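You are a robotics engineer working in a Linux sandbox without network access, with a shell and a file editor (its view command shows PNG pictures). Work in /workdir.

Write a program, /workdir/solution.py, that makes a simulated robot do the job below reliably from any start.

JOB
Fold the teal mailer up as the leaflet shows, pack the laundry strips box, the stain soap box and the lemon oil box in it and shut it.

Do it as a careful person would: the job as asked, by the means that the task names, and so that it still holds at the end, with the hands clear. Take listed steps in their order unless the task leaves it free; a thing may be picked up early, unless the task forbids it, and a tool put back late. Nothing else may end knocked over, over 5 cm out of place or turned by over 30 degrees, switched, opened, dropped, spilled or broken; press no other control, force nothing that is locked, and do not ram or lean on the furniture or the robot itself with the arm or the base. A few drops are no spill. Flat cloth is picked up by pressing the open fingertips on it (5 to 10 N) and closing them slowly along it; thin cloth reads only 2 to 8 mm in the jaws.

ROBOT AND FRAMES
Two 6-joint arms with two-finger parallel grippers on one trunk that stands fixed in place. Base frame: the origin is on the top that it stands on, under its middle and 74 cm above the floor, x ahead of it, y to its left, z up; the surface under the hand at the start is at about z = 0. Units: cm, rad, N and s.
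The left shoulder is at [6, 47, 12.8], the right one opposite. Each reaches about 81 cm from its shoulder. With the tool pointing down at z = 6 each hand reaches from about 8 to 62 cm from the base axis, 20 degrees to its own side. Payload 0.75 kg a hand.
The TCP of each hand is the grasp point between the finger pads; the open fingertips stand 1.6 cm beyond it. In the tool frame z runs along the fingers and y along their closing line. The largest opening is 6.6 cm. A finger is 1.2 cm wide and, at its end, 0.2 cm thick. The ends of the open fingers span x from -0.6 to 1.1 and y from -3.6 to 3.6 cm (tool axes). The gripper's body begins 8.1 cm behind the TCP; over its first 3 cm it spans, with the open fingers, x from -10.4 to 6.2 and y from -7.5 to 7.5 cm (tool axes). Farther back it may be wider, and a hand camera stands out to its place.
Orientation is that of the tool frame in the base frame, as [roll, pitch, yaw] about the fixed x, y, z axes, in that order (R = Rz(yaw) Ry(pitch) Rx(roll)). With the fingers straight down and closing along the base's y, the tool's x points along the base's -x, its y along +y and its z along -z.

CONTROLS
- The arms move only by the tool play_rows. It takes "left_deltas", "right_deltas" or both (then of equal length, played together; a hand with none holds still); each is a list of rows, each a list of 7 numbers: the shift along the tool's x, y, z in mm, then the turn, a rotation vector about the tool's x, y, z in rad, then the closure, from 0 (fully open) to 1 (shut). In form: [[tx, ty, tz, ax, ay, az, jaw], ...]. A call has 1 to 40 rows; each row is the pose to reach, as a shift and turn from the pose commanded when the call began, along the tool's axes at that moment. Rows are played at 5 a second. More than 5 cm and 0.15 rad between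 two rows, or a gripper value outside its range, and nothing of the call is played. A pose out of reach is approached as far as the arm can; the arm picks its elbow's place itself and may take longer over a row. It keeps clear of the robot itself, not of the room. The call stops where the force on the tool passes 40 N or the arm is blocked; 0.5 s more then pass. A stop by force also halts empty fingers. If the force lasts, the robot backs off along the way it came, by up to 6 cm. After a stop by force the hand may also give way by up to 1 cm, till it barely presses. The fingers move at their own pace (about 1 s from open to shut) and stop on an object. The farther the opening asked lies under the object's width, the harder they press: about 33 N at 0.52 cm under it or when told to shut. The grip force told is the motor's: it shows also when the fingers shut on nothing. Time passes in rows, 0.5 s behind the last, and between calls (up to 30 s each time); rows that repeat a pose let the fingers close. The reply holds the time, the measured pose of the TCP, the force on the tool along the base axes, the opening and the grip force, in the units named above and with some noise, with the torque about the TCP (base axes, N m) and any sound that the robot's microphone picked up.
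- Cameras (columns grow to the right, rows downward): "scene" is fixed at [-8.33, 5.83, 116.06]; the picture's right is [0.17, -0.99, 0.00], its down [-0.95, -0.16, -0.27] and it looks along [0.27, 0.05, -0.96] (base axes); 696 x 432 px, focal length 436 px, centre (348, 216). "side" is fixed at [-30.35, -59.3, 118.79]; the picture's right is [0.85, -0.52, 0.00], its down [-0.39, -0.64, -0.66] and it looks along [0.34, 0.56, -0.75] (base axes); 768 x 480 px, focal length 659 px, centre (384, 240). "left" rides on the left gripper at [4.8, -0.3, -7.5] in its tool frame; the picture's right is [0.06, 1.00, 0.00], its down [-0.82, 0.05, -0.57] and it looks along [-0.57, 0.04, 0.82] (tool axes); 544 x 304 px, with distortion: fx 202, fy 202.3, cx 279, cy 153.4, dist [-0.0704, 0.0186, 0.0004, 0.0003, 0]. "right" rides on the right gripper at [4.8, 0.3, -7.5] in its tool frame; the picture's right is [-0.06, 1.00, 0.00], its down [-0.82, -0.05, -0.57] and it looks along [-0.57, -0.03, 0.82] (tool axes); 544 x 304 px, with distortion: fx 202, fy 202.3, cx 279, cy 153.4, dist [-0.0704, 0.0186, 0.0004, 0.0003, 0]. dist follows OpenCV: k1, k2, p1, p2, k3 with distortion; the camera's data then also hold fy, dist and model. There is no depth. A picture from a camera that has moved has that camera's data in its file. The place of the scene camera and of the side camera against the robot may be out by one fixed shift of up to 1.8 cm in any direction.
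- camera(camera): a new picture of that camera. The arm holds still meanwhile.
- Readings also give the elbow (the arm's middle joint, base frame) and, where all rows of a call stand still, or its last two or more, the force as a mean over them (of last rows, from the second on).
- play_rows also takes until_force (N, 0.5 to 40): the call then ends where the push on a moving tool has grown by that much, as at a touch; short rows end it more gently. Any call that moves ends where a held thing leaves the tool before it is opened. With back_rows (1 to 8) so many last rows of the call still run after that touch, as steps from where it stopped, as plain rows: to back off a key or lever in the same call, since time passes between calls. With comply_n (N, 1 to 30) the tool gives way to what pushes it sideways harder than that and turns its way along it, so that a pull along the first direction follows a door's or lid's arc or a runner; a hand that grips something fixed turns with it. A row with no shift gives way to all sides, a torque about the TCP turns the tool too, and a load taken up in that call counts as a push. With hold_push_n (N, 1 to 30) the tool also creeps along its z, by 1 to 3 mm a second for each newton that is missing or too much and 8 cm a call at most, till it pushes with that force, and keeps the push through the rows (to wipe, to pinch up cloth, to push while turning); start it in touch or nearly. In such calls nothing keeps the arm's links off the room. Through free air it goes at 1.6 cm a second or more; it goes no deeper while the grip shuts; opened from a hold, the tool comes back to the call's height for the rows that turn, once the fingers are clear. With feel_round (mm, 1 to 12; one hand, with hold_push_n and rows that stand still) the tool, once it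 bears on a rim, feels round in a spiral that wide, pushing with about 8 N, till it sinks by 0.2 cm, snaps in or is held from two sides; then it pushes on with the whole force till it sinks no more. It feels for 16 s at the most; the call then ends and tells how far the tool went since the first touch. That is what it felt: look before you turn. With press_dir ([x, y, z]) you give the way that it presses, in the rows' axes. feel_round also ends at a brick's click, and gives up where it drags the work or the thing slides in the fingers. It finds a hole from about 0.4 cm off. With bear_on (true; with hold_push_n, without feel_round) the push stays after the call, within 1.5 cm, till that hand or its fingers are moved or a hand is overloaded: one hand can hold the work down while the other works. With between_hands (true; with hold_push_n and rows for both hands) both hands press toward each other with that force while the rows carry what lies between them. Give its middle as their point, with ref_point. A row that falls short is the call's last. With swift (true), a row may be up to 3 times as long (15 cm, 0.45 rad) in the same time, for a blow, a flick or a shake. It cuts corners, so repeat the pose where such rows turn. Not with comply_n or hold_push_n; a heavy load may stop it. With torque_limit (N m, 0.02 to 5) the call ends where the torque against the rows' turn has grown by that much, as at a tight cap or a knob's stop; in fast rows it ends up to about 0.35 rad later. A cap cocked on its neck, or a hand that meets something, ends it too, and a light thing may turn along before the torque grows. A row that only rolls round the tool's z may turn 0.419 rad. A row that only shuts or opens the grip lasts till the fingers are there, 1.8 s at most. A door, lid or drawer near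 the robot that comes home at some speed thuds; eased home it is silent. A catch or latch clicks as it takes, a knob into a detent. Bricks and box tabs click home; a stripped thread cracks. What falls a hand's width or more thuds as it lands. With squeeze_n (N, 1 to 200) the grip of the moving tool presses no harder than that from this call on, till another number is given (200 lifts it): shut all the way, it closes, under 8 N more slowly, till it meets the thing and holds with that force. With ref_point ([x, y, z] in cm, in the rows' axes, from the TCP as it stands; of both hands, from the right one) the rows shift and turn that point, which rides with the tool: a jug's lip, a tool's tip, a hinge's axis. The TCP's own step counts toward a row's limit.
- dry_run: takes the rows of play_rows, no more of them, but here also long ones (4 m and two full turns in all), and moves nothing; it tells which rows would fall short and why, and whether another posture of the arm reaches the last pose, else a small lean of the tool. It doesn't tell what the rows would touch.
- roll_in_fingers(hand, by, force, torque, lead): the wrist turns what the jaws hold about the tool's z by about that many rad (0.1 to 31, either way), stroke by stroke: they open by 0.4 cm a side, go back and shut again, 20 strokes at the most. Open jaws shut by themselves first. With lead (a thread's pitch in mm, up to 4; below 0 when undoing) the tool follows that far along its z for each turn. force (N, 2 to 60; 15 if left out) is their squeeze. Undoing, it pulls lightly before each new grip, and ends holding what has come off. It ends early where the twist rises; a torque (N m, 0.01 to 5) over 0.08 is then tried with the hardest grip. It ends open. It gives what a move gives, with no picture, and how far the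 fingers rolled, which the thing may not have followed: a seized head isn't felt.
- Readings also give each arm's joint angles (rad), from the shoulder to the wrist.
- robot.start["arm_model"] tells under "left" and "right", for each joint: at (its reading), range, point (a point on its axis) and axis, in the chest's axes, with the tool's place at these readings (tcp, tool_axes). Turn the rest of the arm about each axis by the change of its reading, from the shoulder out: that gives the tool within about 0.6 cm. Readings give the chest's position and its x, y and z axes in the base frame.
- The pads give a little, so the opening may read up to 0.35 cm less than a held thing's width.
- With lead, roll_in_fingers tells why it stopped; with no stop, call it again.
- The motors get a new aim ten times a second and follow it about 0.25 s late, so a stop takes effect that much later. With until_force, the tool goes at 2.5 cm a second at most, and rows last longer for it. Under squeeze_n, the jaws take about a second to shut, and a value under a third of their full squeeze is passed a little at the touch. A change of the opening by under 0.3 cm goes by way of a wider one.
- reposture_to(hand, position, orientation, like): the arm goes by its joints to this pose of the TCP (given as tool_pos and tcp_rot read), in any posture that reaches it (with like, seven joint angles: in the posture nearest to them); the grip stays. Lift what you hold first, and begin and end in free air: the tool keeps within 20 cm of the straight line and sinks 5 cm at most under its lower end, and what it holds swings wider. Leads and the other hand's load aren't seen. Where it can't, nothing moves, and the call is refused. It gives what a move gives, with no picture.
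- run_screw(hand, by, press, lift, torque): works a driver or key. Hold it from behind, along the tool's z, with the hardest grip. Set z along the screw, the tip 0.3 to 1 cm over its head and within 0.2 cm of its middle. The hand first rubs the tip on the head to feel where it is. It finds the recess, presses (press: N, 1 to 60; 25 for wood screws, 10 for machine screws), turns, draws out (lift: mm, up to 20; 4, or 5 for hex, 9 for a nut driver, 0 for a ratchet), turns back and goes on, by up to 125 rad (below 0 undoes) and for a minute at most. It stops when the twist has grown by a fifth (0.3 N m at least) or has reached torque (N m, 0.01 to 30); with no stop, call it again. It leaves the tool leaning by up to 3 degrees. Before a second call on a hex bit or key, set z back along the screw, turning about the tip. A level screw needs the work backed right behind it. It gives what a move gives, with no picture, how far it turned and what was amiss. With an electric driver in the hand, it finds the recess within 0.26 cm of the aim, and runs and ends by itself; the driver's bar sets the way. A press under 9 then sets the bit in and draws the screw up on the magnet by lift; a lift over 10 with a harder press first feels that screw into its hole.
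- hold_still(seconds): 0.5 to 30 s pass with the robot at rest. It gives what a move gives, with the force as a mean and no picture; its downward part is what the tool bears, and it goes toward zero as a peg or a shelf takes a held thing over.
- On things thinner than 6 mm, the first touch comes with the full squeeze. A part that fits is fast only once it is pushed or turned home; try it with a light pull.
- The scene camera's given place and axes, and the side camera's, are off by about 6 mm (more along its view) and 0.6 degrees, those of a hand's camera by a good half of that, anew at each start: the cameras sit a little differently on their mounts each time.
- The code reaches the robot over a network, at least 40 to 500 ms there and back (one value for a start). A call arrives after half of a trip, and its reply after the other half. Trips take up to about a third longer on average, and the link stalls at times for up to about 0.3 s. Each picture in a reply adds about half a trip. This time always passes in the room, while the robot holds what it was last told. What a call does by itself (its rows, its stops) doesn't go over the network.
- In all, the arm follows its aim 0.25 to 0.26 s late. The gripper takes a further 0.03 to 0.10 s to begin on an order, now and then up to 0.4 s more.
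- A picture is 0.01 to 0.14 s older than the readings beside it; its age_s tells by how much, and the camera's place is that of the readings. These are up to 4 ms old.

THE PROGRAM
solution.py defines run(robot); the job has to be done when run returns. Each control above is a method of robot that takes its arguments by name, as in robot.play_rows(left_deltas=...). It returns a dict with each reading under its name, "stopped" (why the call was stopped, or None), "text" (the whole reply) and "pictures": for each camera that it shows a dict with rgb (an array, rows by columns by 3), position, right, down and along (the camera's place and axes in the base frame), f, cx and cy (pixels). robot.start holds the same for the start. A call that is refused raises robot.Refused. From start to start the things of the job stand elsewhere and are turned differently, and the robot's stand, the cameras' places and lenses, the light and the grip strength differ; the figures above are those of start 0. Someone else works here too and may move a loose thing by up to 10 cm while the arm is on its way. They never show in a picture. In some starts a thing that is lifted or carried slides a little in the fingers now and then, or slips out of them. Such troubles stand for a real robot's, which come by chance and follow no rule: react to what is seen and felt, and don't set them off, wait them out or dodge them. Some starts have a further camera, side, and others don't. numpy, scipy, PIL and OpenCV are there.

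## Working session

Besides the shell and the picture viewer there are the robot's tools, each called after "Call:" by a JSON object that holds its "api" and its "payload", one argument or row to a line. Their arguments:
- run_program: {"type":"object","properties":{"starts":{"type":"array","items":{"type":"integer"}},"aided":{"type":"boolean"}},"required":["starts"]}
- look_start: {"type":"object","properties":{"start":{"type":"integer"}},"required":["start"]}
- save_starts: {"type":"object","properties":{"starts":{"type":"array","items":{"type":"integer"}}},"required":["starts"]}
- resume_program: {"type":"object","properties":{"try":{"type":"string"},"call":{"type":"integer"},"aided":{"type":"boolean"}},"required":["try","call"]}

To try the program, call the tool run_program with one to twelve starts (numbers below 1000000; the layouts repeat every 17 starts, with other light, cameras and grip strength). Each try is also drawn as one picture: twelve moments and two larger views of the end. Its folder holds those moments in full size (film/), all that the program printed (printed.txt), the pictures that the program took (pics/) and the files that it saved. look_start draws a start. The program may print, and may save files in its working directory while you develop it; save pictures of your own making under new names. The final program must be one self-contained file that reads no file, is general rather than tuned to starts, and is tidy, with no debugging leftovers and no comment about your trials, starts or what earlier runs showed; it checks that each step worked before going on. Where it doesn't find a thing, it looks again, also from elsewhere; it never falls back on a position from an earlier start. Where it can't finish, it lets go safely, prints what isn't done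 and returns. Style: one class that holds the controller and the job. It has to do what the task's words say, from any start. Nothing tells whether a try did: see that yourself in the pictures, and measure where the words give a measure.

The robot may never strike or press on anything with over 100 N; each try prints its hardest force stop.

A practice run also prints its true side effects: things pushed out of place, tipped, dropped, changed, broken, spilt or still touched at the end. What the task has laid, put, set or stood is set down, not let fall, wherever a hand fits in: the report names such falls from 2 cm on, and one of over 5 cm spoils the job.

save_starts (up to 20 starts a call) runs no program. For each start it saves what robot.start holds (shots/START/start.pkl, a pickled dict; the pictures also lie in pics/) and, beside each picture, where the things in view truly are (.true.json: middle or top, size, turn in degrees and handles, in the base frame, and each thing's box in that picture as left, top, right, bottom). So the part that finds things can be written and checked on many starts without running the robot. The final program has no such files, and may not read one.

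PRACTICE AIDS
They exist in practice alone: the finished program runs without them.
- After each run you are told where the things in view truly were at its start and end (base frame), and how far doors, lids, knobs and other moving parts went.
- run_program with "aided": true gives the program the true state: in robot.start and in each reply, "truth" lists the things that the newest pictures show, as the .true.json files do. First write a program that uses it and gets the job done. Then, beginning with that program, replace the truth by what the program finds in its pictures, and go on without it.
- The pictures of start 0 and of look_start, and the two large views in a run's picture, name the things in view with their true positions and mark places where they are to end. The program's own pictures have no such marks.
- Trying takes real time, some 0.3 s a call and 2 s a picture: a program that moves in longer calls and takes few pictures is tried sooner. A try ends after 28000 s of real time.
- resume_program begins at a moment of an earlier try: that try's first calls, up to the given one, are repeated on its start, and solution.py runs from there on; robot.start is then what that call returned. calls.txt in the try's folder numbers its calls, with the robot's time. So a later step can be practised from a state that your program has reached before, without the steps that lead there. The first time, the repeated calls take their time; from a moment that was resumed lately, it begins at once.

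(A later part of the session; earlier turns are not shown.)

```bash
cd /workdir; cat dev/ops.py
```

```text
from nav import *
def dirv(a): return A(-np.cos(rad(a)),np.sin(rad(a)))
def nout(a): return A(-np.sin(rad(a)),-np.cos(rad(a)))
class Plane:
    """2-D work plane: s along 'inward' direction e, z up; tool slanted about its closing line"""
    def __init__(s,b,h,origin,e,slant=0,cam=None):
        s.o=b.W(*origin,0); s.e=b.M@A(*e,0); s.ax=np.cross(UP,s.e); s.h=h
        side=s.ax*np.sign(s.ax@(s.o-SH[h])); z=-UP*np.cos(rad(slant))+side*np.sin(rad(slant))
        s.R0=min((frame(z,k*s.e) for k in(1,-1)),key=lambda R:abs(ik(h,s.o,R)[5]) if cam is None else -R[:,0]@b.M@A(cam))
    def pose(s,Q,E,w=None,finger=0):
        """finger=1: Q is the pad tip of the outer finger"""
        if finger: Q=Q-finger*nout(E)*w/2
        return s.o+s.e*Q[0]+UP*Q[1],rv(s.ax*rad(E-90))@s.R0,w
def ang(b,n): return b.ang[n]
def enter(b,pl,H,th,Lp=6.9,depth=2.8):
    h=pl.h; t=max(46,th); Ed=H+dirv(th)*Lp-nout(t)*0.7
    p=pl.pose(Ed+dirv(t)*3+A(0,3),t); b.go(h,p[0],p[1],2.6)
    b.path(h,[pl.pose(Ed+dirv(t)*1.5,t),pl.pose(Ed-dirv(t)*depth,t),pl.pose(H+dirv(t)*(Lp-depth),t,0)]); b.jaws(h,0); return t
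HAND={1:'right',-1:'left'}
def swept(b,h,pts):
    S=[spheres(h,q,p[2] if len(p)>2 and p[2] else 0) for p in pts for q in[ik(h,p[0]-p[1]@TIP,p[1])]]; return np.vstack([a[0] for a in S]),np.concatenate([a[1] for a in S])
def hold(b,s,u,v,avoid,f=10):
    """hand of side s presses the base at (u,v), in the attitude with the most room"""
    h=HAND[s]; P=b.W(u,v,0.55); X,r=b.cloud(); X=X[X[:,2]>1.2]; card=X,np.full(len(X),0.2); best=(-99,)
    for ln in(0,8,16,24,32,40):
        for az in(0,-30,30)[:3 if ln else 1]:
            z=b.M@A(-s*np.cos(rad(az))*np.sin(rad(ln)),np.sin(rad(az))*np.sin(rad(ln)),-np.cos(rad(ln)))
            for ro in range(0,360,20):
                R=framex(z,Rz(rad(ro))[:,0]); Q=[ik(h,p-R@TIP,R) for p in(P,P+UP-z*9)]
                if Q[0] is None or Q[1] is None: continue
                Q=A(Q); m=min((Q-QLO).min(),(QHI-Q).min(),Q[:,4].min()-0.3,Q[:,2].min()-0.65)
                if m<0.03: continue
                S=spheres(h,Q[0]); sc=min(gap(S,card),gap(S,avoid)-1.5,2)-0.01*ln-0.05*abs(Q[0][5])
                if sc>best[0]: best=(sc,R,ln,az,ro)
    R=best[1]; b.log('  hold',np.round(best[0],1),best[2:])
    b.begin(h,[(P+UP-R[:,2]*9,R),(P,R)],0); b.path(h,[(P+1*UP,)],step=2.5); b.to(h,P,F=A(0,0,-f),step=0.4); b.ts(h,'hold')
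def leave(b,h,d=9):
    P,R=b.aim[h]; b.path(h,[(P+UP,),(P+UP-R[:,2]*d,)],step=2.5); b.park(h)
def ear(b,s,k,th,top=150,r=4.2,hh=3.2,e00=0):
    """side s, k=+1 back / -1 front"""
    h=HAND[s]; H=A(s*10,k*6.4,0.15); w=A(0,k*np.cos(rad(th)),np.sin(rad(th))); n=A(0,-k*np.sin(rad(th)),np.cos(rad(th))); e0=A(s,0,0); pts=[]; R=None
    for ph in np.linspace(e00-25,top,17):
        P=b.W(*(H+hh*w+r*(np.cos(rad(ph))*e0+np.sin(rad(ph))*n)))
        if k>0: az=rad(np.interp(ph,[45,top],[-5,65])); el=rad(np.interp(ph,[10,65,top],[38,60,52])); z=A(-s*np.cos(az)*np.cos(el),np.sin(az)*np.cos(el),-np.sin(el)); x=A(0,0,-1)
        else: z=A(-s*0.2,np.interp(ph,[60,top],[0.35,0]),-1); x=A(0.3*s,1,0)
        pts.append((P,b.M@framex(z,x)))
    P,R=pts[0]; pre=[(P-R[:,2]*6+UP*2,R),(P-R[:,2]*4,R)]; b.begin(h,pre+pts,0); b.path(h,pre[1:]+pts,step=1.2); b.ts(h,'ear'); b.look('ear',('scene',))
    P,R=pts[-1]; b.path(h,pts[-2:-7:-1]+[(pts[-6][0]+b.M@A(s*3,0,0),),(pts[-6][0]+b.M@A(s*8,0,8),)])

def carry(b,h,c,yaw,th,u=0,r=4.6):
    """pinch the standing front wall and slide the mailer"""
    pl=Plane(b,h,(u,-6.4),(0,1),slant=12); H=A(0,.15); P,R,_=pl.pose(H+dirv(th)*r,th)
    b.go(h,P-R[:,2]*8,R,3.5); b.to(h,P); b.jaws(h,0)
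    T=Rz(rad(yaw))@b.M.T; P2=A(*c,0)+T@(P-b.c); b.to(h,P2,T@R); b.jaws(h,3.5); b.to(h,P2-(T@R)[:,2]*8); b.park(h); b.look('moved',('scene',)); b.frame_m()
def edge(b,h,H,d,Lp,slant=0,t0=2.6,top=55,cl=1.3,f=12):
    """H hinge point (u,v), d outward"""
    M=b.M; H=b.W(*H,0.15); d=M@A(*d,0); ax=np.cross(d,UP)
    z=rv(d*rad(slant))@-UP; R=min((frame(z,s*d) for s in(1,-1)),key=lambda R:abs(ik(h,H,R)[5])); R=rv(-ax*rad(t0))@R
    P=H+d*(Lp+0.3-3.3); P[2]=0.6*abs(np.sin(rad(slant)))+0.3
    b.go(h,P+5*UP,R,6.6); b.to(h,P+0.8*UP); b.to(h,P,F=A(0,0,-f),step=0.3); b.ts(h,'down')
    dz=b.now(h)[0][2]-P[2]; P=P-d*0.4
    b.path(h,[(P,R,6.6-cl)]*3,F=A(0,0,-f)); b.log('grip',b.last[h+'_gripper_force'])
    b.path(h,[(H+rv(ax*rad(a))@(P-H),rv(ax*rad(a))@R) for a in np.arange(3,top+.1,3)],F=A(0,0,-f)); g=b.last[h+'_gripper_force']; b.ts(h,f'top {g}')
    b.path(h,[(H+rv(ax*rad(a))@(P-H)+UP*dz,rv(ax*rad(a))@R) for a in np.arange(top,top-28,-4)]); b.to(h,w=6.6)
    b.by(h,-b.aim[h][1][:,2]*3+UP*4); b.look('rel',(h,)); return g>2
def chain(o,T,r,t=None):
    t=T/2 if t is None else t
    return A(0,.15)+7.09*dirv(o)+0.67*dirv(o+t)+r*dirv(o+T)
def sidewall(b,s,r=4.0):
    h=HAND[s]; k='R' if s>0 else 'L'; pl=Plane(b,h,(s*10.33,0),(-s,0)); T0=b.ang.get(k+'t',0)+b.ang[k+'i']; o0=b.ang.get(k+'o',0); pts=[]
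    for o in np.linspace(o0,90,19):
        T=T0+(50-T0)*(o-o0)/(90-o0); th=o+T; E=np.interp(th,[45,100],[46,68]); d=np.interp(th,[45,85],[1.5,6.7-r])
        Q=chain(o,T,6.7)-d*dirv(max(th,E+24))+nout(th)*0.35; w=np.interp(th,[70,125],[0,6.6])
        pts.append(pl.pose(Q,E,w,-1))
    P,R,_=pts[0]; pre=[(P-pl.e*2+UP*5,R,0),(P-pl.e*2,R,0)]; p2=[]
    for T in np.linspace(50,180,27)[1:]:
        E=np.interp(T,[120,175],[68,90]); Q=chain(90,T,r)+nout(90+T)*0.17; w=min(6.6,(Q[0]+0.17)/np.sin(rad(E))); p2.append(pl.pose(Q,E,w,-1))
    hold(b,-s,-s*4,0,swept(b,h,(pts+p2)[::3])); b.begin(h,pre+pts+p2,0); b.path(h,pre[1:]); cams=('side',h)
    for seg in(pts[:10],pts[10:],p2[:8],p2[8:16],p2[16:22],p2[22:]): b.path(h,seg); b.ts(h); b.look('sw',cams)
    b.jaws(h,0); b.log(b.last[h+'_grip_width']); b.look('shut',cams)
def holdat(b,h,P,R,f=10):
    b.begin(h,[(P+UP*3-R[:,2]*6,R),(P,R)],0); b.path(h,[(P+1*UP,)],step=2.5); b.to(h,P,F=A(0,0,-f),step=0.4); b.ts(h,'hold')
def backwall(b,tops=(140,152,162,170,176)):
    h='left'; P=b.W(20,-3,0.55); holdat(b,'right',P,b.M@framex((-0.42,0.0,-0.9),(0,0,-1)))
    pl=Plane(b,h,(2,6.4),(0,-1),slant=15); H=A(0,.15); B0=b.ang['B']; pts=[]
    def at(a):
        r=np.interp(a,[100,150],[22.5,8]); Q=H+dirv(a)*r+nout(a)*0.15 if a>90 else H+dirv(a)*26+A(-0.15,-3.5)
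        return pl.pose(Q,np.interp(a,[100,140],[90,82]),np.interp(a,[120,140],[6.6,2]),1)
    P,R,_=at(B0-7); pre=[(P+UP*6,R,6.6),(P,R,6.6)]; seq=lambda a,c:[at(x) for x in np.linspace(a,c,int(abs(a-c)/4)+2)[1:]]
    b.begin(h,pre+seq(B0,176),6.6); b.path(h,pre[1:]); a=B0-7
    for c in(100,)+tops: b.path(h,seq(a,c),step=2); a=c; b.ts(h); b.look(str(c),('side','scene'))
    b.path(h,seq(a,85),step=2); b.by(h,(0,0,6)); b.park(h); leave(b,'right'); b.look('end',('side','scene',))
def frontwall(b,tops=(140,155,165,174)):
    h='left'; pl=Plane(b,h,(-2.5,-6.4),(0,1),slant=20); H=A(0,.15); r=4.1
    pin=lambda a:pl.pose(H+dirv(a)*r,a)
    prs=lambda a:pl.pose(H+dirv(a)*r+nout(a)*0.15,np.interp(a,[90,130],[90,78]),np.interp(a,[90,125],[0.5,3.8]),1)
    seq=lambda f,a,c:[f(x) for x in np.linspace(a,c,int(abs(a-c)/4)+2)[1:]]
    hold(b,1,7,2.5,swept(b,h,seq(prs,90,175)[::3]))
    t=enter(b,pl,H,b.ang['F']); b.path(h,seq(pin,t,90)); b.path(h,[prs(90)]*2); a=90
    for c in tops: b.path(h,seq(prs,a,c)); a=c; b.ts(h); b.look(str(c),('side',h))
    b.path(h,seq(prs,a,110)+[pl.pose(H+dirv(90)*r,90,4),pl.pose(H+dirv(90)*10,90,4)]); b.park(h); leave(b,'right'); b.look('end',('side','scene'))
def flatten(b,h='left',tops=(130,145,158,168,177),r=4.8,u=0,slant=20):
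    pl=Plane(b,h,(u,-6.4),(0,1),slant=slant); H=A(0,.15); a=b.ang['F']-22
    prs=lambda a:pl.pose(H+dirv(a)*r+nout(a)*0.3,np.clip(a-30,48,85),0)
    seq=lambda a,c:[prs(x) for x in np.linspace(a,c,int(abs(a-c)/5)+2)[1:]]
    hold(b,1,7,2.5,swept(b,h,seq(a,177)[::3]),f=17)
    P,R,_=prs(a); pre=[(P-pl.e*3+UP*6,R,0),(P-pl.e*2,R,0),(P,R,0)]; b.begin(h,pre+seq(a,177),0); b.path(h,pre[1:])
    for c in tops: b.path(h,seq(a,c)); a=c; b.ts(h); b.look(str(c),('side',h))
    b.path(h,seq(a,70)); b.by(h,-pl.e*2+UP*7); b.park(h); leave(b,'right'); b.look('end',('side','scene'))
def holdF(b,h,u,a,slant=20,f=8,r=4.3):
    pl=Plane(b,h,(u,-6.4),(0,1),slant=slant); H=A(0,.15); a0=b.ang['F']; at=lambda a:pl.pose(H+dirv(a)*r,a)[:2]
    P,R=at(a0); b.begin(h,[(P-R[:,2]*8,R),(P,R),at(a)],3.5); b.to(h,P); b.jaws(h,0); b.to(h,*at(a),F=R[:,2]*0+A(0,0,-f)); b.ts(h,'holdF')
    def free(a1=92):
        P,R=at(a1); b.to(h,P,R); b.jaws(h,3.5); b.to(h,P-R[:,2]*8); b.park(h)
    return free
def holdear(b,s,a=91,f=6,lean=35):
    h=HAND[s]; e=rad(b.ang['eRB' if s>0 else 'eLB'])
    def at(a):
        w=A(0,np.cos(rad(a)),np.sin(rad(a))); n=A(0,-np.sin(rad(a)),np.cos(rad(a)))
        return b.W(*(A(s*10.1,6.4,.15)+4.2*w+3.4*n)),b.M@framex(-(w*np.cos(rad(lean))+n*np.sin(rad(lean))),-n)
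    P,R=at(b.ang['B']); seq=[at(x) for x in np.linspace(b.ang['B'],a,8)]
    b.begin(h,[(P-R[:,2]*8,R)]+seq,3.5); b.to(h,P); b.jaws(h,0); b.path(h,seq,F=A(0,0,-f)); b.ts(h,'holdear')
    return Held(b,h,s,f)
def roll(b,s,r=4.0,v=-0.5,slant=25,cams=('side',)):
    h=HAND[s]; k='R' if s>0 else 'L'; pl=Plane(b,h,(s*10.33,v),(-s,0),slant,(0,-1,0)); T0=b.ang.get(k+'t',0)+b.ang[k+'i']; o0=b.ang.get(k+'o',0); pts=[]
    for o in np.linspace(o0,88,19):
        T=T0+(70-T0)*(o-o0)/(88-o0); th=o+T; E=np.interp(th,[45,100],[46,68]); d=np.interp(th,[45,85],[1.5,6.7-r])
        Q=chain(o,T,6.7,0.2*T)-d*dirv(max(th,E+24))+nout(th)*0.35; w=np.interp(th,[70,125],[0,6.6])
        pts.append(pl.pose(Q,E,w,-1))
    P,R,_=pts[0]; pre=[(P-pl.e*2+UP*5,R,0),(P-pl.e*2,R,0)]; p2=[]
    for T in np.linspace(70,180,23)[1:]:
        E=np.interp(T,[100,150],[68,90]); Q=chain(90,T,r,np.interp(T,[70,130,180],[14,30,90]))+nout(90+T)*0.17; w=min(6.6,(Q[0]+0.17)/np.sin(rad(E))); p2.append(pl.pose(Q,E,w,-1))
    b.begin(h,pre+pts+p2,0); b.path(h,pre[1:]); cams=cams+(h,)
    for seg in(pts[:10],pts[10:],p2[:6],p2[6:12],p2[12:17],p2[17:]): b.path(h,seg); b.ts(h); b.look('sw',cams)
    b.jaws(h,0); b.log(b.last[h+'_grip_width']); b.look('shut',cams)
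def crease(b,s,v=-0.5,slant=25):
    h=HAND[s]; k='R' if s>0 else 'L'; pl=Plane(b,h,(s*10.33,v),(-s,0),slant,(0,-1,0)); t0=b.ang[k+'i']
    def under(t):
        e=chain(0,t,6.7,0)+nout(t)*0.15; return pl.pose(e-dirv(46)*min(2.8,(e[1]-0.45)/np.sin(rad(46))),46,2.6,1)
    P,R,_=under(t0); pre=[(P-pl.e*2+UP*4,R,2.6),(P-pl.e*2,R,2.6),(P,R,2.6)]; up=[under(t) for t in np.linspace(t0,46,8)]
    pin=lambda o,T:pl.pose(chain(o,T,3.9,0.1*T),o+T,0)
    fold=[pin(0,T) for T in np.linspace(46,112,14)]; lift=[pin(o,115-o) for o in np.linspace(0,62,12)]
    b.begin(h,pre+up+fold+lift,2.6); b.path(h,pre[1:]+up+fold[:1]); b.jaws(h,0); b.look('pinch',('side',h)); b.path(h,fold); b.ts(h); b.look('fold',('side',h)); b.path(h,lift); b.ts(h); b.look('lift',('side',h))
    P,R,_=pin(35,55); b.to(h,P,R); b.jaws(h,3); b.by(h,UP*6); b.look('free',('side',h))
def raise_(b,s,v=-0.5,slant=20):
    h=HAND[s]; k='R' if s>0 else 'L'; pl=Plane(b,h,(s*10.33,v),(-s,0),slant,(0,-1,0)); o0=b.ang[k+'o']; T0=b.ang[k+'i']+b.ang[k+'t']
    pin=lambda o,T:pl.pose(chain(o,T,3.9,0.1*T),o+T,0)[:2]; P,R=pin(o0,T0)
    lift=[pin(o,np.interp(o,[o0,60],[T0,50])) for o in np.linspace(o0,75,14)]
    b.begin(h,[(P-R[:,2]*7,R)]+lift,3); b.to(h,P); b.jaws(h,0); b.path(h,lift); b.ts(h); b.look('lift',('side',h))
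    b.path(h,[pin(o,52) for o in(68,60,52,45)]); b.jaws(h,3); b.by(h,-b.aim[h][1][:,2]*6); b.look('free',('side',h))
def roll2(b,s,v=-1,slant=20,d2=4.0,cams=('side',)):
    h=HAND[s]; k='R' if s>0 else 'L'; pl=Plane(b,h,(s*10.33,v),(-s,0),slant,(0,-1,0)); o0=b.ang[k+'o']; H=A(0,.15); E0=42
    Q=lambda o:H+7.76*dirv(o)-1.7*dirv(max(o,E0+24))+nout(o)*0.35
    p1=[pl.pose(Q(o),E0,0) for o in np.linspace(o0-4,76,10)]; P,R,_=p1[0]; pre=[(P-pl.e*3+UP*5,R,0),(P-pl.e*2.5,R,0)]
    Q1=A(-0.25,6.15); p2=[pl.pose(Q(76),E0,w,1) for w in(1,2,3)]+[pl.pose(Q(76)+(Q1-Q(76))*t,E0,3+2.3*t,1) for t in(.33,.66,1)]; p3=[]
    for T in np.linspace(60,180,25):
        P2=chain(90,T,d2,np.interp(T,[60,140,180],[6,20,90]))+nout(90+T)*0.17; P1=A(-0.2,min(6.15,P2[1])); d=P2-P1
        p3.append(pl.pose(P1,deg(np.arctan2(d[0],d[1])),np.linalg.norm(d),1))
    b.begin(h,pre+p1+p2+p3,0); b.path(h,pre[1:]); cams=cams+(h,)
    for seg in(p1,p2[:3],p2[3:],p3[:7],p3[7:13],p3[13:19],p3[19:]): b.path(h,seg); b.ts(h); b.look('sw',cams)
    b.jaws(h,0); b.log(b.last[h+'_grip_width']); b.look('shut',cams)
def slanted(p,sl,side):
    """turn a pose about its closing line so that the fingers point toward 'side'"""
    P,R=p[:2]; return (P,R@rv([0,rad(sl)*np.sign(R[:,0]@side),0]))+tuple(p[2:])
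def roll3(b,s,v=-1.3,slant=25,cams=('side',)):
    h=HAND[s]; k='R' if s>0 else 'L'; pl=Plane(b,h,(s*10.33,v),(-s,0),0,(0,-1,0)); o0=b.ang[k+'o']; H=A(0,.15); V=b.M[:,1]
    def st(o,T,r1,d2):
        P2=chain(o,T,d2,np.interp(T,[60,140,180],[3,15,90]))+nout(o+T)*0.17; P1=H+r1*dirv(o)+nout(o)*0.2
        if P2[0]>0: P1[1]=min(P1[1],P2[1])
        d=P2-P1; E=deg(np.arctan2(d[0],d[1])); return slanted(pl.pose(P1,E,np.linalg.norm(d),1),np.interp(E,[30,65],[0,slant]),V)
    p1=[st(o,102,5.9,4.4) for o in np.linspace(o0,90,13)]; p2=[st(90,T,5.9,4.4) for T in np.linspace(102,180,21)[1:]]
    P,R,w=p1[0]; pre=[(P-R[:,2]*6+UP*2,R,w),(P-R[:,2]*4.5,R,w)]
    b.begin(h,pre+p1+p2,w); b.path(h,pre[1:]); cams=cams+(h,)
    for seg in(p1[:1],p1[1:7],p1[7:],p2[:6],p2[6:11],p2[11:16],p2[16:]): b.path(h,seg); b.ts(h); b.look('sw',cams)
    b.jaws(h,0); b.log(b.last[h+'_grip_width']); b.look('shut',cams)
class Held:
    def __init__(x,b,h,s,f): x.b,x.h,x.s,x.f=b,h,s,f; x.P,x.R=b.aim[h]; x.o=b.W(s*10.4,0,0); x.ax=b.M[:,1]*s
    def tilt(x,a): T=rv(x.ax*rad(a)); x.b.to(x.h,x.o+T@(x.P-x.o),T@x.R,F=A(0,0,-x.f),turn=0.04)
    def move(x,c,yaw):
        b=x.b; T=Rz(rad(yaw))@b.M.T; x.P,x.R=A(*c,0)+T@(x.P-b.c),T@x.R; b.to(x.h,x.P,x.R); type(b.r).__name__=='Fake' and b.r.place(c,yaw)
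    def __call__(x): b,h=x.b,x.h; b.to(h,x.P,x.R); b.jaws(h,3); b.to(h,x.P-x.R[:,2]*8); b.park(h)
def roll4(b,s,held,v=-1.3,slant=25,cams=('side',),tilt=12,o0=24):
    h=HAND[s]; pl=Plane(b,h,(s*10.33,v),(-s,0),0,(0,-1,0)); H=A(0,.15); V=b.M[:,1]; E0=40; p1=[]
    for o in np.linspace(o0,88,16):
        l=np.interp(o,[15,45,88],[2.6,2.8,4.2]); T=np.interp(o,[15,40],[0,10]); th=o+T
        Q=chain(o,T,6.7)-l*dirv(max(th,E0+24))+nout(max(th,E0+24))*0.25; p1.append(pl.pose(Q,E0,np.interp(o,[45,88],[0,5.5]),-1))
    def st(T):
        d2=np.interp(T,[30,100,125,150],[2.5,3.8,3.8,5.7]); P2=chain(90,T,d2,np.interp(T,[12,110,150,165,180],[6,104,100,85,65]))+nout(90+T)*0.17; P1=A(-0.2,min(5.9,P2[1])); d=P2-P1
        E=max(E0,deg(np.arctan2(d[0],d[1]))); w=max(np.linalg.norm(d),np.interp(T,[12,50,51],[5.5,5.5,0])); return slanted(pl.pose(P2,E,w,-1),np.interp(E,[40,65],[0,slant]),V)
    p2=[st(T) for T in np.linspace(12,180,29)]
    P,R,_=p1[0]; pre=[(P-pl.e*4+UP*5,R,0),(P-pl.e*3.5,R,0),(P,R,0)]
    b.begin(h,pre+p1+p2,0); held.tilt(tilt); b.look('tilt',cams+(h,)); b.path(h,pre[1:]); held.tilt(0); cams=cams+(h,); b.look('under',cams)
    for seg in(p1[:8],p1[8:],p2[:6],p2[6:14],p2[14:19],p2[19:24],p2[24:]): b.path(h,seg); b.ts(h); b.look('sw',cams)
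    b.jaws(h,0,squeeze_n=8); b.log(b.last[h+'_grip_width']); b.look('shut',cams); b.by(h,-UP*0.6,F=A(0,0,-12),step=0.2); b.ts(h); b.look('drag',cams); b.jaws(h,3,squeeze_n=200); b.by(h,UP*0.6)

def holdwall(b,s,to=None,v=-1.3,slant=25,f=6,z=3.8):
    h=HAND[s]; pl=Plane(b,h,(s*10.0,v),(-s,0),0,(0,-1,0)); P,R=slanted(pl.pose(A(0,z),90),slant,b.M[:,1])[:2]
    b.begin(h,[(P-R[:,2]*8,R),(P,R)],3.5); b.to(h,P); b.jaws(h,0)
    if to is not None:
        T=Rz(rad(to[2]))@b.M.T; b.to(h,A(*to[:2],0)+T@(P-b.c),T@R); type(b.r).__name__=='Fake' and b.r.place(to[:2],to[2]); b.look('moved',('scene','side'))
    b.to(h,F=A(0,0,-f)); b.ts(h,'holdwall'); return Held(b,h,s,f)
class Lid:
    """poses in the flat-blank coordinates of the lid at a given lid angle"""
    def __init__(x,b): x.b=b
    def pose(x,L,P,z,xx,w=None):
        b=x.b; R,t=vis.frames({'B':b.ang['B'],'Lid':L})['Lid']; return b.c+b.M@(R@A(P)+t),b.M@R@framex(z,xx),w
    def side(x,s,L,u,w=None,d=7.7,lift=0,pitch=20):
        return x.pose(L,(s*u,13.5+d,.15+lift),(-s*np.cos(rad(pitch)),-np.sin(rad(pitch)),0),(0,-1,0),w)
    def flap(x,L,H,f,ph,r,g,w,lean,pitch,xx):
        f=A(f); n=A(0,0,-1); ph,g=rad(ph),rad(g); t=-f*np.cos(ph)-n*np.sin(ph); m=n*np.cos(ph)-f*np.sin(ph); B=A(*H,.15)+r*t+0.17*m
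        y=n*np.cos(g)+f*np.sin(g); z=f*np.cos(g)-n*np.sin(g); w=max(w,(0.17-n@(B-A(*H,.15)))/np.cos(g)); z=z*np.cos(rad(pitch))+A(lean)*np.sin(rad(pitch))
        return x.pose(L,B+y*w/2,z,xx,w)
    def wing(x,s,L,ph,d=7.7,r=4.0):
        return x.flap(L+np.interp(ph,[0,25,70,120],[0,6,5,0]),(s*9.2,13.5+d),(-s,0,0),ph,np.interp(ph,[0,45,90,150],[3.4,4.4,4.6,4.2]),np.interp(ph,[10,80],[40,0]),np.interp(ph,[-20,20,90,110],[0,0,5.6,0]),(0,-1,0),20,(0,-1,0))
    def tuck(x,L,ph,xx,r=4.0,u=0,g=None,pitch=0):
        return x.flap(L,(u,25.97),(0,-1,0),ph,r,np.interp(ph,[0,90,130],[30,20,10]) if g is None else g,np.interp(ph,[-20,20,70,90],[0,0,5,0]),xx,pitch,xx)
def holdlid(b,s,L):
    h=HAND[s]; l=Lid(b); L0=b.ang['Lid']; P,R,_=l.side(s,L0,7.2); seq=[l.side(s,a,7.2) for a in np.linspace(L0,L,6)]
    b.begin(h,[(P-R[:,2]*11,R)]+seq,3.5); b.to(h,P); b.jaws(h,0); b.path(h,seq); b.ts(h,'holdlid')
def wing(b,s,L,cams=('side',)):
    h=HAND[s]; l=Lid(b); pts=[l.wing(s,L,ph) for ph in np.linspace(-20,180,26)]; P,R,_=pts[0]
    b.begin(h,[(P-R[:,2]*5,R)]+pts,0)
    for seg in(pts[:14],pts[14:]): b.path(h,seg); b.ts(h); b.look('wing',cams+(h,))
    b.jaws(h,0); b.log(b.last[h+'_grip_width']); b.look('shut',cams)
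def tuck(b,h,L,top,xx,cams=('side',)):
    l=Lid(b); pts=[l.tuck(L,ph,xx) for ph in np.linspace(-20,top,20)]; P,R,_=pts[0]
    b.begin(h,[(P-R[:,2]*5,R)]+pts,0)
    for seg in(pts[:13],pts[13:]): b.path(h,seg); b.ts(h); b.look('tuck',cams+(h,))
    b.jaws(h,6.6); b.by(h,-b.aim[h][1][:,2]*6); b.look('free',cams)
def twist(b,s,top=135,pitch=40,r=3.3,u=5.8,f=4,cams=('side',)):
    h=HAND[s]; l=Lid(b); L=b.ang['Lid']; p=rad(pitch)
    def at(ph):
        T=rv(A(rad(ph),0,0)); return l.pose(L,A(s*u,25.97,.15)+T@A(0,r,0),T@A(-s*np.cos(p),-np.sin(p),0),T@A(0,1,0))
    pts=[at(x) for x in np.linspace(0,top,19)]; P,R,_=pts[0]
    b.begin(h,[(P-R[:,2]*7,R)]+pts,3.5); b.to(h,P); b.jaws(h,0)
    for seg in(pts[:7],pts[7:13],pts[13:]): b.path(h,seg,F=A(0,0,-f)); b.ts(h); b.look('twist',cams+(h,))
    b.path(h,[at(x) for x in np.linspace(top,75,8)]); b.jaws(h,3); b.by(h,-b.aim[h][1][:,2]*7); b.look('free',cams+(h,))
def wing2(b,s,cams=('side',),d=6):
    h=HAND[s]; l=Lid(b); L=b.ang['Lid']; pts=[l.wing(s,L,ph,d) for ph in np.linspace(-20,180,26)]; P,R,_=pts[0]
    b.begin(h,[(P-R[:,2]*5,R)]+pts,0)
    for seg in(pts[:8],pts[8:14],pts[14:20],pts[20:]): b.path(h,seg); b.ts(h); b.look('wing',cams+(h,))
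    b.jaws(h,0); b.log(b.last[h+'_grip_width']); b.look('shut',cams); b.jaws(h,6.6); b.by(h,-b.aim[h][1][:,2]*8); b.look('free',cams+(h,)); b.park(h)

def corner(b,L,T,xx,a=3.2,c=3.2,w=None,rot=0):
    """straddle the lid/tuck corner; rot turns the hand about the lid finger, lifting the other one"""
    H=A(0,25.97,.15); t=rad(T); PA=H+A(0,-a,-.17); PB=H+c*A(0,np.cos(t),np.sin(t))+.17*A(0,np.sin(t),-np.cos(t)); y=rv(A(-rad(rot),0,0))@unit(PB-PA); w=w or np.linalg.norm(PB-PA)
    z=np.cross((1,0,0),y); return Lid(b).pose(L,PA+y*w/2,z*np.cos(rad(xx[1]))+A(1,0,0)*np.sin(rad(xx[1])),(xx[0],0,0),w)
def shut(b,h,xx=(-1,30),cams=('side',),T1=114):
    L0,T0=b.ang['Lid'],b.ang['Tk']; P,R,_=corner(b,L0,T0,xx); p0=[(P-R[:,2]*6,R,6.6),(P,R,6.6),corner(b,L0,T0,xx)]
    p1=[corner(b,L0+(T-T0)/(T1-T0)*10,T,xx) for T in np.linspace(T0,T1,10)]; p2=[corner(b,L,T1,xx) for L in np.linspace(L0+10,74,14)]
    p3=[corner(b,74+k*6,T1,xx,w=3.8+2.8*min(1,2*k),rot=40*k) for k in np.linspace(0,1,8)]; p4=[corner(b,L,T1,xx,w=6.6,rot=40+(L-80)*1.0) for L in np.linspace(80,92,6)]
    b.begin(h,p0+p1+p2+p3+p4,6.6)
    for seg in(p0,p1,p2[:5],p2[5:10],p2[10:12],p2[12:],p3,p4): b.path(h,seg); b.ts(h); b.look('shut',cams+(h,))
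    b.to(h,F=A(0,0,-12)); b.ts(h); b.look('press',cams); b.by(h,UP*10); b.call('hold_still',seconds=5); b.look('free',cams+(h,))
```

```bash
cd /workdir; cat dev/vis.py dev/view.py dev/fake.py dev/exp.py solution.py dev/mkf.py; cat tmp/cal2.py; ls runs tmp
```

```text
from lib import *
from scipy.ndimage import map_coordinates
MID=0.15
def _half(pts): return pts+[(-u,v) for u,v in pts[::-1]]
def _panels():
    P={}
    def add(n,par,piv,ax,pts): P[n]=(par,A(*piv,MID),A(*ax,0),A([(u,v,MID) for u,v in pts]))
    add('base',None,(0,0),(1,0),_half([(10.33,-6.4),(10.33,6.4)]))
    add('F','base',(0,-6.4),(-1,0),_half([(0.01,-12.3),(0.7,-12.6),(1.0,-13.3),(10,-13.3),(10,-6.4)]))
    add('B','base',(0,6.4),(1,0),_half([(10,6.4),(10,13.5)]))
    add('Lid','B',(0,13.5),(1,0),_half([(9.2,13.5),(9.2,25.97)]))
    add('Tk','Lid',(0,25.97),(1,0),_half([(8.65,25.97),(8.65,30.4),(8.4,31.4),(7.7,32.1),(6.65,32.4)]))
    ear=[(10,6.75),(15.4,6.75),(15.75,7.1),(15.75,11.7),(13.45,12.95),(10,13.2)]
    wing=[(9.2,13.9),(10.6,14.35),(11.45,14.8),(12.7,15.8),(13.8,17.1),(14.7,18.4),(15.2,19.2),(15.2,23.2),(9.2,25.3)]
    for s,n in((1,'R'),(-1,'L')):
        m=lambda pts,t=1:[(s*u,t*v) for u,v in pts][::s*t]
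        add(n+'o','base',(s*10.33,0),(0,-s),m([(10.33,-6.45),(17.42,-6.45),(17.42,6.45),(10.33,6.45)]))
        add(n+'t',n+'o',(s*17.42,0),(0,-s),m([(17.42,-6.1),(18.09,-6.1),(18.09,6.1),(17.42,6.1)]))
        add(n+'i',n+'t',(s*18.09,0),(0,-s),m([(18.09,-6.05),(24.8,-5.75),(24.8,5.75),(18.09,6.05)]))
        add('e'+n+'F','F',(s*10,0),(0,-s),m(ear,-1)); add('e'+n+'B','B',(s*10,0),(0,-s),m(ear))
        add('w'+n,'Lid',(s*9.2,0),(0,-s),m(wing))
    return P
PAN=_panels()
def frames(ang):
    F={}
    for n,(par,piv,ax,pts) in PAN.items():
        if par is None: F[n]=(np.eye(3),np.zeros(3)); continue
        R0,t0=F[par]; R=rv(ax*rad(ang.get(n,0))); F[n]=(R0@R,t0+R0@(piv-R@piv))
    return F
def teal(rgb):
    x=cv2.GaussianBlur(rgb.astype(np.float32),(0,0),0.6); return ((x[...,1]+x[...,2])/2-x[...,0])/(x[...,1]+12),x.max(2)
def flat_edges(step=0.6):
    X=[];N=[]
    polys=[p[3][:,:2].astype(np.float32) for p in PAN.values()]
    for pts in polys:
        for a,b in zip(pts,np.roll(pts,-1,0)):
            L=np.linalg.norm(b-a); d=(b-a)/L; n=A(d[1],-d[0]); k=max(1,int(L/step))
            for t in(np.arange(k)+.5)/k:
                x=a+(b-a)*t
                if all(cv2.pointPolygonTest(q,tuple(map(float,x+n*e)),False)<0 for q in polys for e in(0.1,0.5,0.9)): X.append([*x,0.3]); N.append([*n,0])
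    return A(X),A(N)
EX,EN=flat_edges()
def find_edges(p,T,X,N,rng):
    """nearest teal->not teal step along the normal"""
    t,br=T; d=X-p['position']; z=d@p['along']; ok=(z>1)&(np.linalg.norm(d,axis=1)<z*2.1)
    z0=np.where(ok,1,np.nan); uv=proj(p,X); tang=proj(p,X+0.05*np.cross([0,0,1],N))-uv; n=np.stack([tang[:,1],-tang[:,0]],1); n/=np.linalg.norm(n,axis=1)[:,None]
    n*=np.sign(((proj(p,X+0.05*N)-uv)*n).sum(1))[:,None]
    s=np.arange(-rng-3,rng+3.01,0.5); G=uv[:,None]+n[:,None]*s[None,:,None]-0.5
    v=map_coordinates(t,[G[...,1],G[...,0]],order=1,cval=np.nan); w=map_coordinates(br,[G[...,1],G[...,0]],order=1,cval=np.nan)
    inner,outer=v[:,:-12],v[:,12:]; c=(v[:,5:-7]-v[:,7:-5])
    good=(inner>0.33)&(outer<0.12)&(w[:,12:]>0.75*w[:,:-12])&(w[:,12:]>55)
    c=np.where(good,c,-1); c[~np.isfinite(c)]=-1; k=np.argmax(c*(1-0.3*np.abs(s[6:-6])/rng),1); i=np.arange(len(X))
    ok&=c[i,k]>0.04
    mid=(inner[i,k]+outer[i,k])/2; seg=v[i[:,None],k[:,None]+np.arange(13)]
    pos=s[k]+0.5*(np.clip((seg-outer[i,k][:,None])/(inner[i,k]-outer[i,k])[:,None],0,1)[:,1:-1].sum(1)+0.5)
    return ok,uv+n*pos[:,None],n
def moved(p,x):
    q=dict(p); R=rv(x[3:]); q['position']=p['position']+x[:3]
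    for k in('right','down','along'): q[k]=R@p[k]
    return q
from scipy.optimize import least_squares
def fit_cam(p,c,a,x=None,ranges=(25,16,10,6,4,3)):
    T=teal(p['rgb']); X=c+EX@Rz(a).T; N=EN@Rz(a).T; x=np.zeros(6) if x is None else x
    for rng in ranges:
        ok,m,n=find_edges(moved(p,x),T,X,N,rng)
        f=lambda x:np.r_[((proj(moved(p,x),X[ok])-m[ok])*n[ok]).sum(1),x/A(2,2,2,.1,.1,.1)*(1 if rng<7 else 4)]
        r=least_squares(f,x,loss='cauchy',f_scale=max(0.5,rng/6)); x=r.x
    return x,ok.sum(),np.median(np.abs(r.fun[:-6])),np.sqrt(np.diag(np.linalg.inv(r.jac.T@r.jac)))*0.5,(X[ok],m[ok],n[ok])
def draw(p,c,a,ang={},im=None,k=1,col=(255,0,255)):
    im=cv2.resize(p['rgb'][:,:,::-1],None,fx=k,fy=k) if im is None else im
    for n,(R,t) in frames(ang).items():
        pts=PAN[n][3]; X=np.concatenate([np.linspace(u,v,6) for u,v in zip(pts,np.roll(pts,-1,0))]); X=c+(X@R.T+t)@Rz(a).T
        d=X-p['position']; ok=np.linalg.norm(d,axis=1)<2.1*(d@p['along']); uv=(proj(p,X)*k-.5).round().astype(int)
        for i in range(len(X)-1):
            if ok[i] and ok[i+1]: cv2.line(im,tuple(uv[i].tolist()),tuple(uv[i+1].tolist()),col,1)
    return im
import sys,pickle,glob,os,numpy as np,cv2
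def latest(): return sorted(glob.glob('/workdir/runs/*'),key=os.path.getmtime)[-1]
def crop(p,c,size,out):
    d=np.array(c,float)-p['position']; z=d@p['along']; u=p['cx']+p['f']*(d@p['right'])/z; v=p['cy']+p['f']*(d@p['down'])/z
    r=size/2*p['f']/z; k=out[0]/(2*r)
    M=np.array([[k,0,out[0]/2-k*u],[0,k,out[1]/2-k*v]])
    return cv2.warpAffine(p['rgb'],M,out,flags=cv2.INTER_CUBIC)
if __name__=='__main__':
    import argparse
    ap=argparse.ArgumentParser(); ap.add_argument('-r',default=None); ap.add_argument('-s',type=float,default=70); ap.add_argument('-c',default=None); ap.add_argument('-n',type=int,default=3); ap.add_argument('-w',type=int,default=440); ap.add_argument('-i',default=None); ap.add_argument('-k',default=None); ap.add_argument('-q',action='store_true')
    a=ap.parse_args(); d=latest() if a.r is None else glob.glob(f'/workdir/runs/{int(a.r):03d}_*')[0]
    if not a.q: print(d); print(open(d+'/log.txt').read())
    S=pickle.load(open(d+'/shots.pkl','rb')); out=(a.w,int(a.w*0.7)); T=[]; c=[20,10,3]
    if a.k: S=[s for s in S if s[1] in a.k.split(',')]
    if a.i: S=eval('S['+a.i+']') if ':' in a.i else [S[int(i)] for i in a.i.split(',')]
    for tag,cam,p,tr,last in S:
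        if 'teal mailer' in tr: c=np.array(tr['teal mailer']['centre'])+[3,0,4]
        if a.c: c=eval(a.c)
        if cam in('scene','side'): im=crop(p,c,a.s,out)
        else:
            im=p['rgb'][::-1,::-1]; w=int(im.shape[0]/0.7); x=(im.shape[1]-w)//2; im=cv2.resize(im[:,x:x+w],out,interpolation=cv2.INTER_CUBIC)
        im=(255*(im[:,:,::-1]/255.)**0.75).astype(np.uint8).copy(); cv2.putText(im,f'{tag} {cam}',(4,16),0,0.55,(0,0,255),2); T.append(im)
    while len(T)%a.n: T.append(T[0]*0)
    cv2.imwrite('/workdir/tmp/v.png',np.vstack([np.hstack(T[i:i+a.n]) for i in range(0,len(T),a.n)]))
"""kinematics-only stand-in: checks reach, joint ranges and hand clearance of dev/exp.py"""
import sys,os,pickle,traceback; sys.path.insert(0,'/workdir/dev')
from lib import *
import ctl,exp,vis,nav
def hull(p,R): return p+nav.HULL[:,:3]@R.T,nav.HULL[:,3]
class Fake:
    def __init__(s,d):
        s.start=pickle.load(open(d,'rb')); s.l={k:v for k,v in s.start.items() if k not in('pictures',)}; s.n=0
        s.p={h:(A(s.l[h+'_tool_pos']),Rot.from_euler('xyz',s.l[h+'_tcp_rot']).as_matrix()) for h in SH}; s.warn={}
        s.q={h:canon(h,s.l[h+'_joint angles']) for h in SH}
        T={t['name']:t for t in s.l['truth']}; m=T['teal mailer']; s.c,s.M=A(*m['centre'][:2],0),Rz(rad(m['yaw']))
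        s.ang={v:T['teal mailer '+k]['now'] for k,v in SHORT.items() if 'teal mailer '+k in T}
    def card(s,h,p,R):
        a,ra=hull(p,R); a=(a[1:]-s.c)@s.M; ra=ra[1:]
        for n,(Rp,t) in vis.frames(s.ang).items():
            x=(a-t)@Rp; poly=vis.PAN[n][3][:,:2].astype(np.float32)
            for i in np.where(np.abs(x[:,2]-.15)<ra)[0]:
                d=np.hypot(max(0,-cv2.pointPolygonTest(poly,(float(x[i,0]),float(x[i,1])),True)),x[i,2]-.15)-ra[i]
                if d<-0.2 and i>0: s.warn[s.n,h,n]=min((round(float(d),1),int(i)+1),s.warn.get((s.n,h,n),(9,0)))
    def set(s,h,p,R,like=None):
        q=ctl.ikn(h,p,R,s.q[h] if like is None else canon(h,like)); s.p[h]=(p,R); s.card(h,p,R)
        if q is None: print('call',s.n,h,'unreachable',p); return
        jump=like is None and np.abs(q-s.q[h]).max()>0.5; s.q[h]=q
        if jump or abs(q[3])>2.9 or abs(q[5])>2.9 or not .25<abs(q[4])<2.15 or q[1]>1.2 or q[2]<0.3: s.warn[s.n,h,'q']=np.round(q,2)
        j=q*(A(-1,1,1,-1,1,-1) if h=='left' else 1); s.l[h+'_joint angles']=[j[0],j[1],0,*j[2:]]; s.l[h+'_tool_pos']=p; s.l[h+'_tcp_rot']=Rot.from_matrix(R).as_euler('xyz')
        (a,ra),(b,rb)=hull(*s.p['left']),hull(*s.p['right']); d=(np.linalg.norm(a[:,None]-b,axis=2)-ra[:,None]-rb).min()
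        if d<1.5: s.warn[s.n,'clear']=min(round(d,1),s.warn.get((s.n,'clear'),9))
        a,ra=hull(p,R); z=(a[1:,2]-ra[1:]).min()
        if z<0.0: s.warn[s.n,h,'table']=round(z,1)
    def reposture_to(s,hand,position,orientation,**k): s.n+=1; s.set(hand,A(position),Rot.from_euler('xyz',orientation).as_matrix(),k.get('like')); return dict(s.l)
    def play_rows(s,**k):
        s.n+=1; p0=dict(s.p)
        for h in SH:
            for r in k.get(h+'_deltas',[]): s.set(h,p0[h][0]+p0[h][1]@A(r[:3])/10,p0[h][1]@rv(r[3:6])); s.l[h+'_grip_width']=6.6*(1-r[6])
        return dict(s.l)
    def place(s,c,yaw):
        m=next(t for t in s.l['truth'] if t['name']=='teal mailer'); m['centre']=[*c,.2]; m['yaw']=yaw; s.c,s.M=A(*c,0),Rz(rad(yaw))
    def hold_still(s,**k): s.n+=1; return dict(s.l)
    def camera(s,camera): s.n+=1; return dict(truth=s.l.get('truth'),pictures={camera:None})
if __name__=='__main__':
    os.chdir('/workdir/tmp'); f=Fake(sys.argv[1] if len(sys.argv)>1 else 'fake.pkl'); b=nav.N(f)
    try: exp.go(b)
    except Exception: print(traceback.format_exc()[-600:])
    print(''.join(l for l in open('log.txt') if l.startswith('  ')),'calls',f.n); print('; '.join(f"{' '.join(map(str,k))} {v}" for k,v in f.warn.items() if k[-1] in('q','table','clear') or v[1]>4))
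from ops import *
def go(b):
    b.look('start',('side','scene')); b.ang.update(B=90)
    shut(b,'left',(-1,20))
import sys, traceback
sys.path.insert(0,'/workdir/dev')
def run(robot):
    import nav, exp
    b=nav.N(robot)
    try: exp.go(b)
    except Exception: b.log(traceback.format_exc())
    b.save()
"""fake start from the last look of a run"""
import sys,pickle,glob
S=pickle.load(open(glob.glob(f'/workdir/runs/{int(sys.argv[1]):03d}_*')[0]+'/shots.pkl','rb')); T={}
for s in S: T.update(s[3])
sys.path.insert(0,'/workdir/dev'); from lib import SHORT
for k,v in SHORT.items():
    for a in sys.argv[2:]:
        if a.split('=')[0]==v: T['teal mailer '+k]=dict(name='teal mailer '+k,now=float(a.split('=')[1]))
d=dict(S[-1][4]); d['truth']=list(T.values()); pickle.dump(d,open('/workdir/tmp/fake.pkl','wb'))
import sys; sys.path.insert(0,'dev')
from vis import *
D=pickle.load(open('tmp/cal.pkl','rb'))
def grav(ax,pt,P,R):
    ms=[(0.8,(pt[1]+pt[2])/2,2),(0.7,(pt[2]+pt[3])/2,3),(0.9,P-R[:,2]*12-R[:,0]*0.8,6)]
    return A([sum(m*9.81*ax[j]@np.cross(c-pt[j],[0,0,-1])/100 for m,c,k in ms if j<k) for j in range(6)])
for h in('left','right'):
    rows=[d for d in D if d[0]==h and d[4]>80]
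    for model in('off','base','base+flex','base+flex+tilt'):
        M=[];Y=[]
        for cam,p,l,x,n,e,obs in rows:
            q=canon(h,l[h+'_joint angles']); ax,pt,P,R=axes_points(h,q)
            P0=A(l[h+'_tool_pos']); dP=p['position']+x[:3]+rv(x[3:])@(P0-p['position'])-P0
            J=np.vstack([np.cross(ax,P-pt).T,ax.T*20]); g=grav(ax,pt,P,R)
            C=np.zeros((6,6)); C[:3,:3]=R; C[3:,3:]=R*20; C[:3,3:]=np.cross(R.T,P0-p['position']).T
            cols=[J*0.03,C*A(.3,.3,.5,.006,.006,.006)]
            if 'base' in model: cols.append(np.eye(6)[:,:3]*1)
            if 'flex' in model: cols.append(J*g*0.01)
            if 'tilt' in model: cols.append(np.vstack([np.cross(np.eye(3),P-pt[0]).T,np.eye(3)*20])[:,:2]*0.01)
            M.append(np.hstack(cols)); Y.append(np.r_[dP,x[3:]*20])
        M=np.vstack(M);Y=np.concatenate(Y); w=np.linalg.solve(M.T@M/0.01+np.eye(M.shape[1]),M.T@Y/0.01); r=(Y-M@w).reshape(-1,6)
        print(h,model,'rms pos',np.sqrt((r[:,:3]**2).mean(0)),'rot',deg(np.sqrt((r[:,3:]**2).mean(0))/20),'max',np.abs(r[:,:3]).max().round(2))
        print('    off',deg(w[:6]*.03),'cam',w[6:9]*A(.3,.3,.5),deg(w[9:12]*.006),'base',w[12:15],'flex',deg(w[15:21]*.01),'tilt',deg(w[21:]*.01))
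runs:
002_start0
003_start5
004_start5
005_start2
006_start2
007_start2
008_start2
009_start2
010_start2
011_start2
012_start2
013_start2
014_start2
015_start2
016_start2
017_start2
018_start2
019_start2
020_start2
021_start2
022_start2
023_start2
024_start2
025_start2
026_start2
027_start2
028_start2
029_start2
030_start2
031_start2
032_start2
033_start2
034_start2
035_start2
036_start2
037_start2
038_start2
039_start2
040_start2
041_start2
042_start2
043_start2
044_start2
045_start2
046_start2
047_start2
048_start2
049_start2

tmp:
a.png
b.png
c.png
cal.pkl
cal.py
cal2.py
cal3.py
f.py
f2.pkl
fake.pkl
g.py
geo.py
lay.py
log.txt
m0.png
m1.png
m2.png
outline.py
ref.npz
s1.py
sv.py
sv2.py
v.png
v1.png
```

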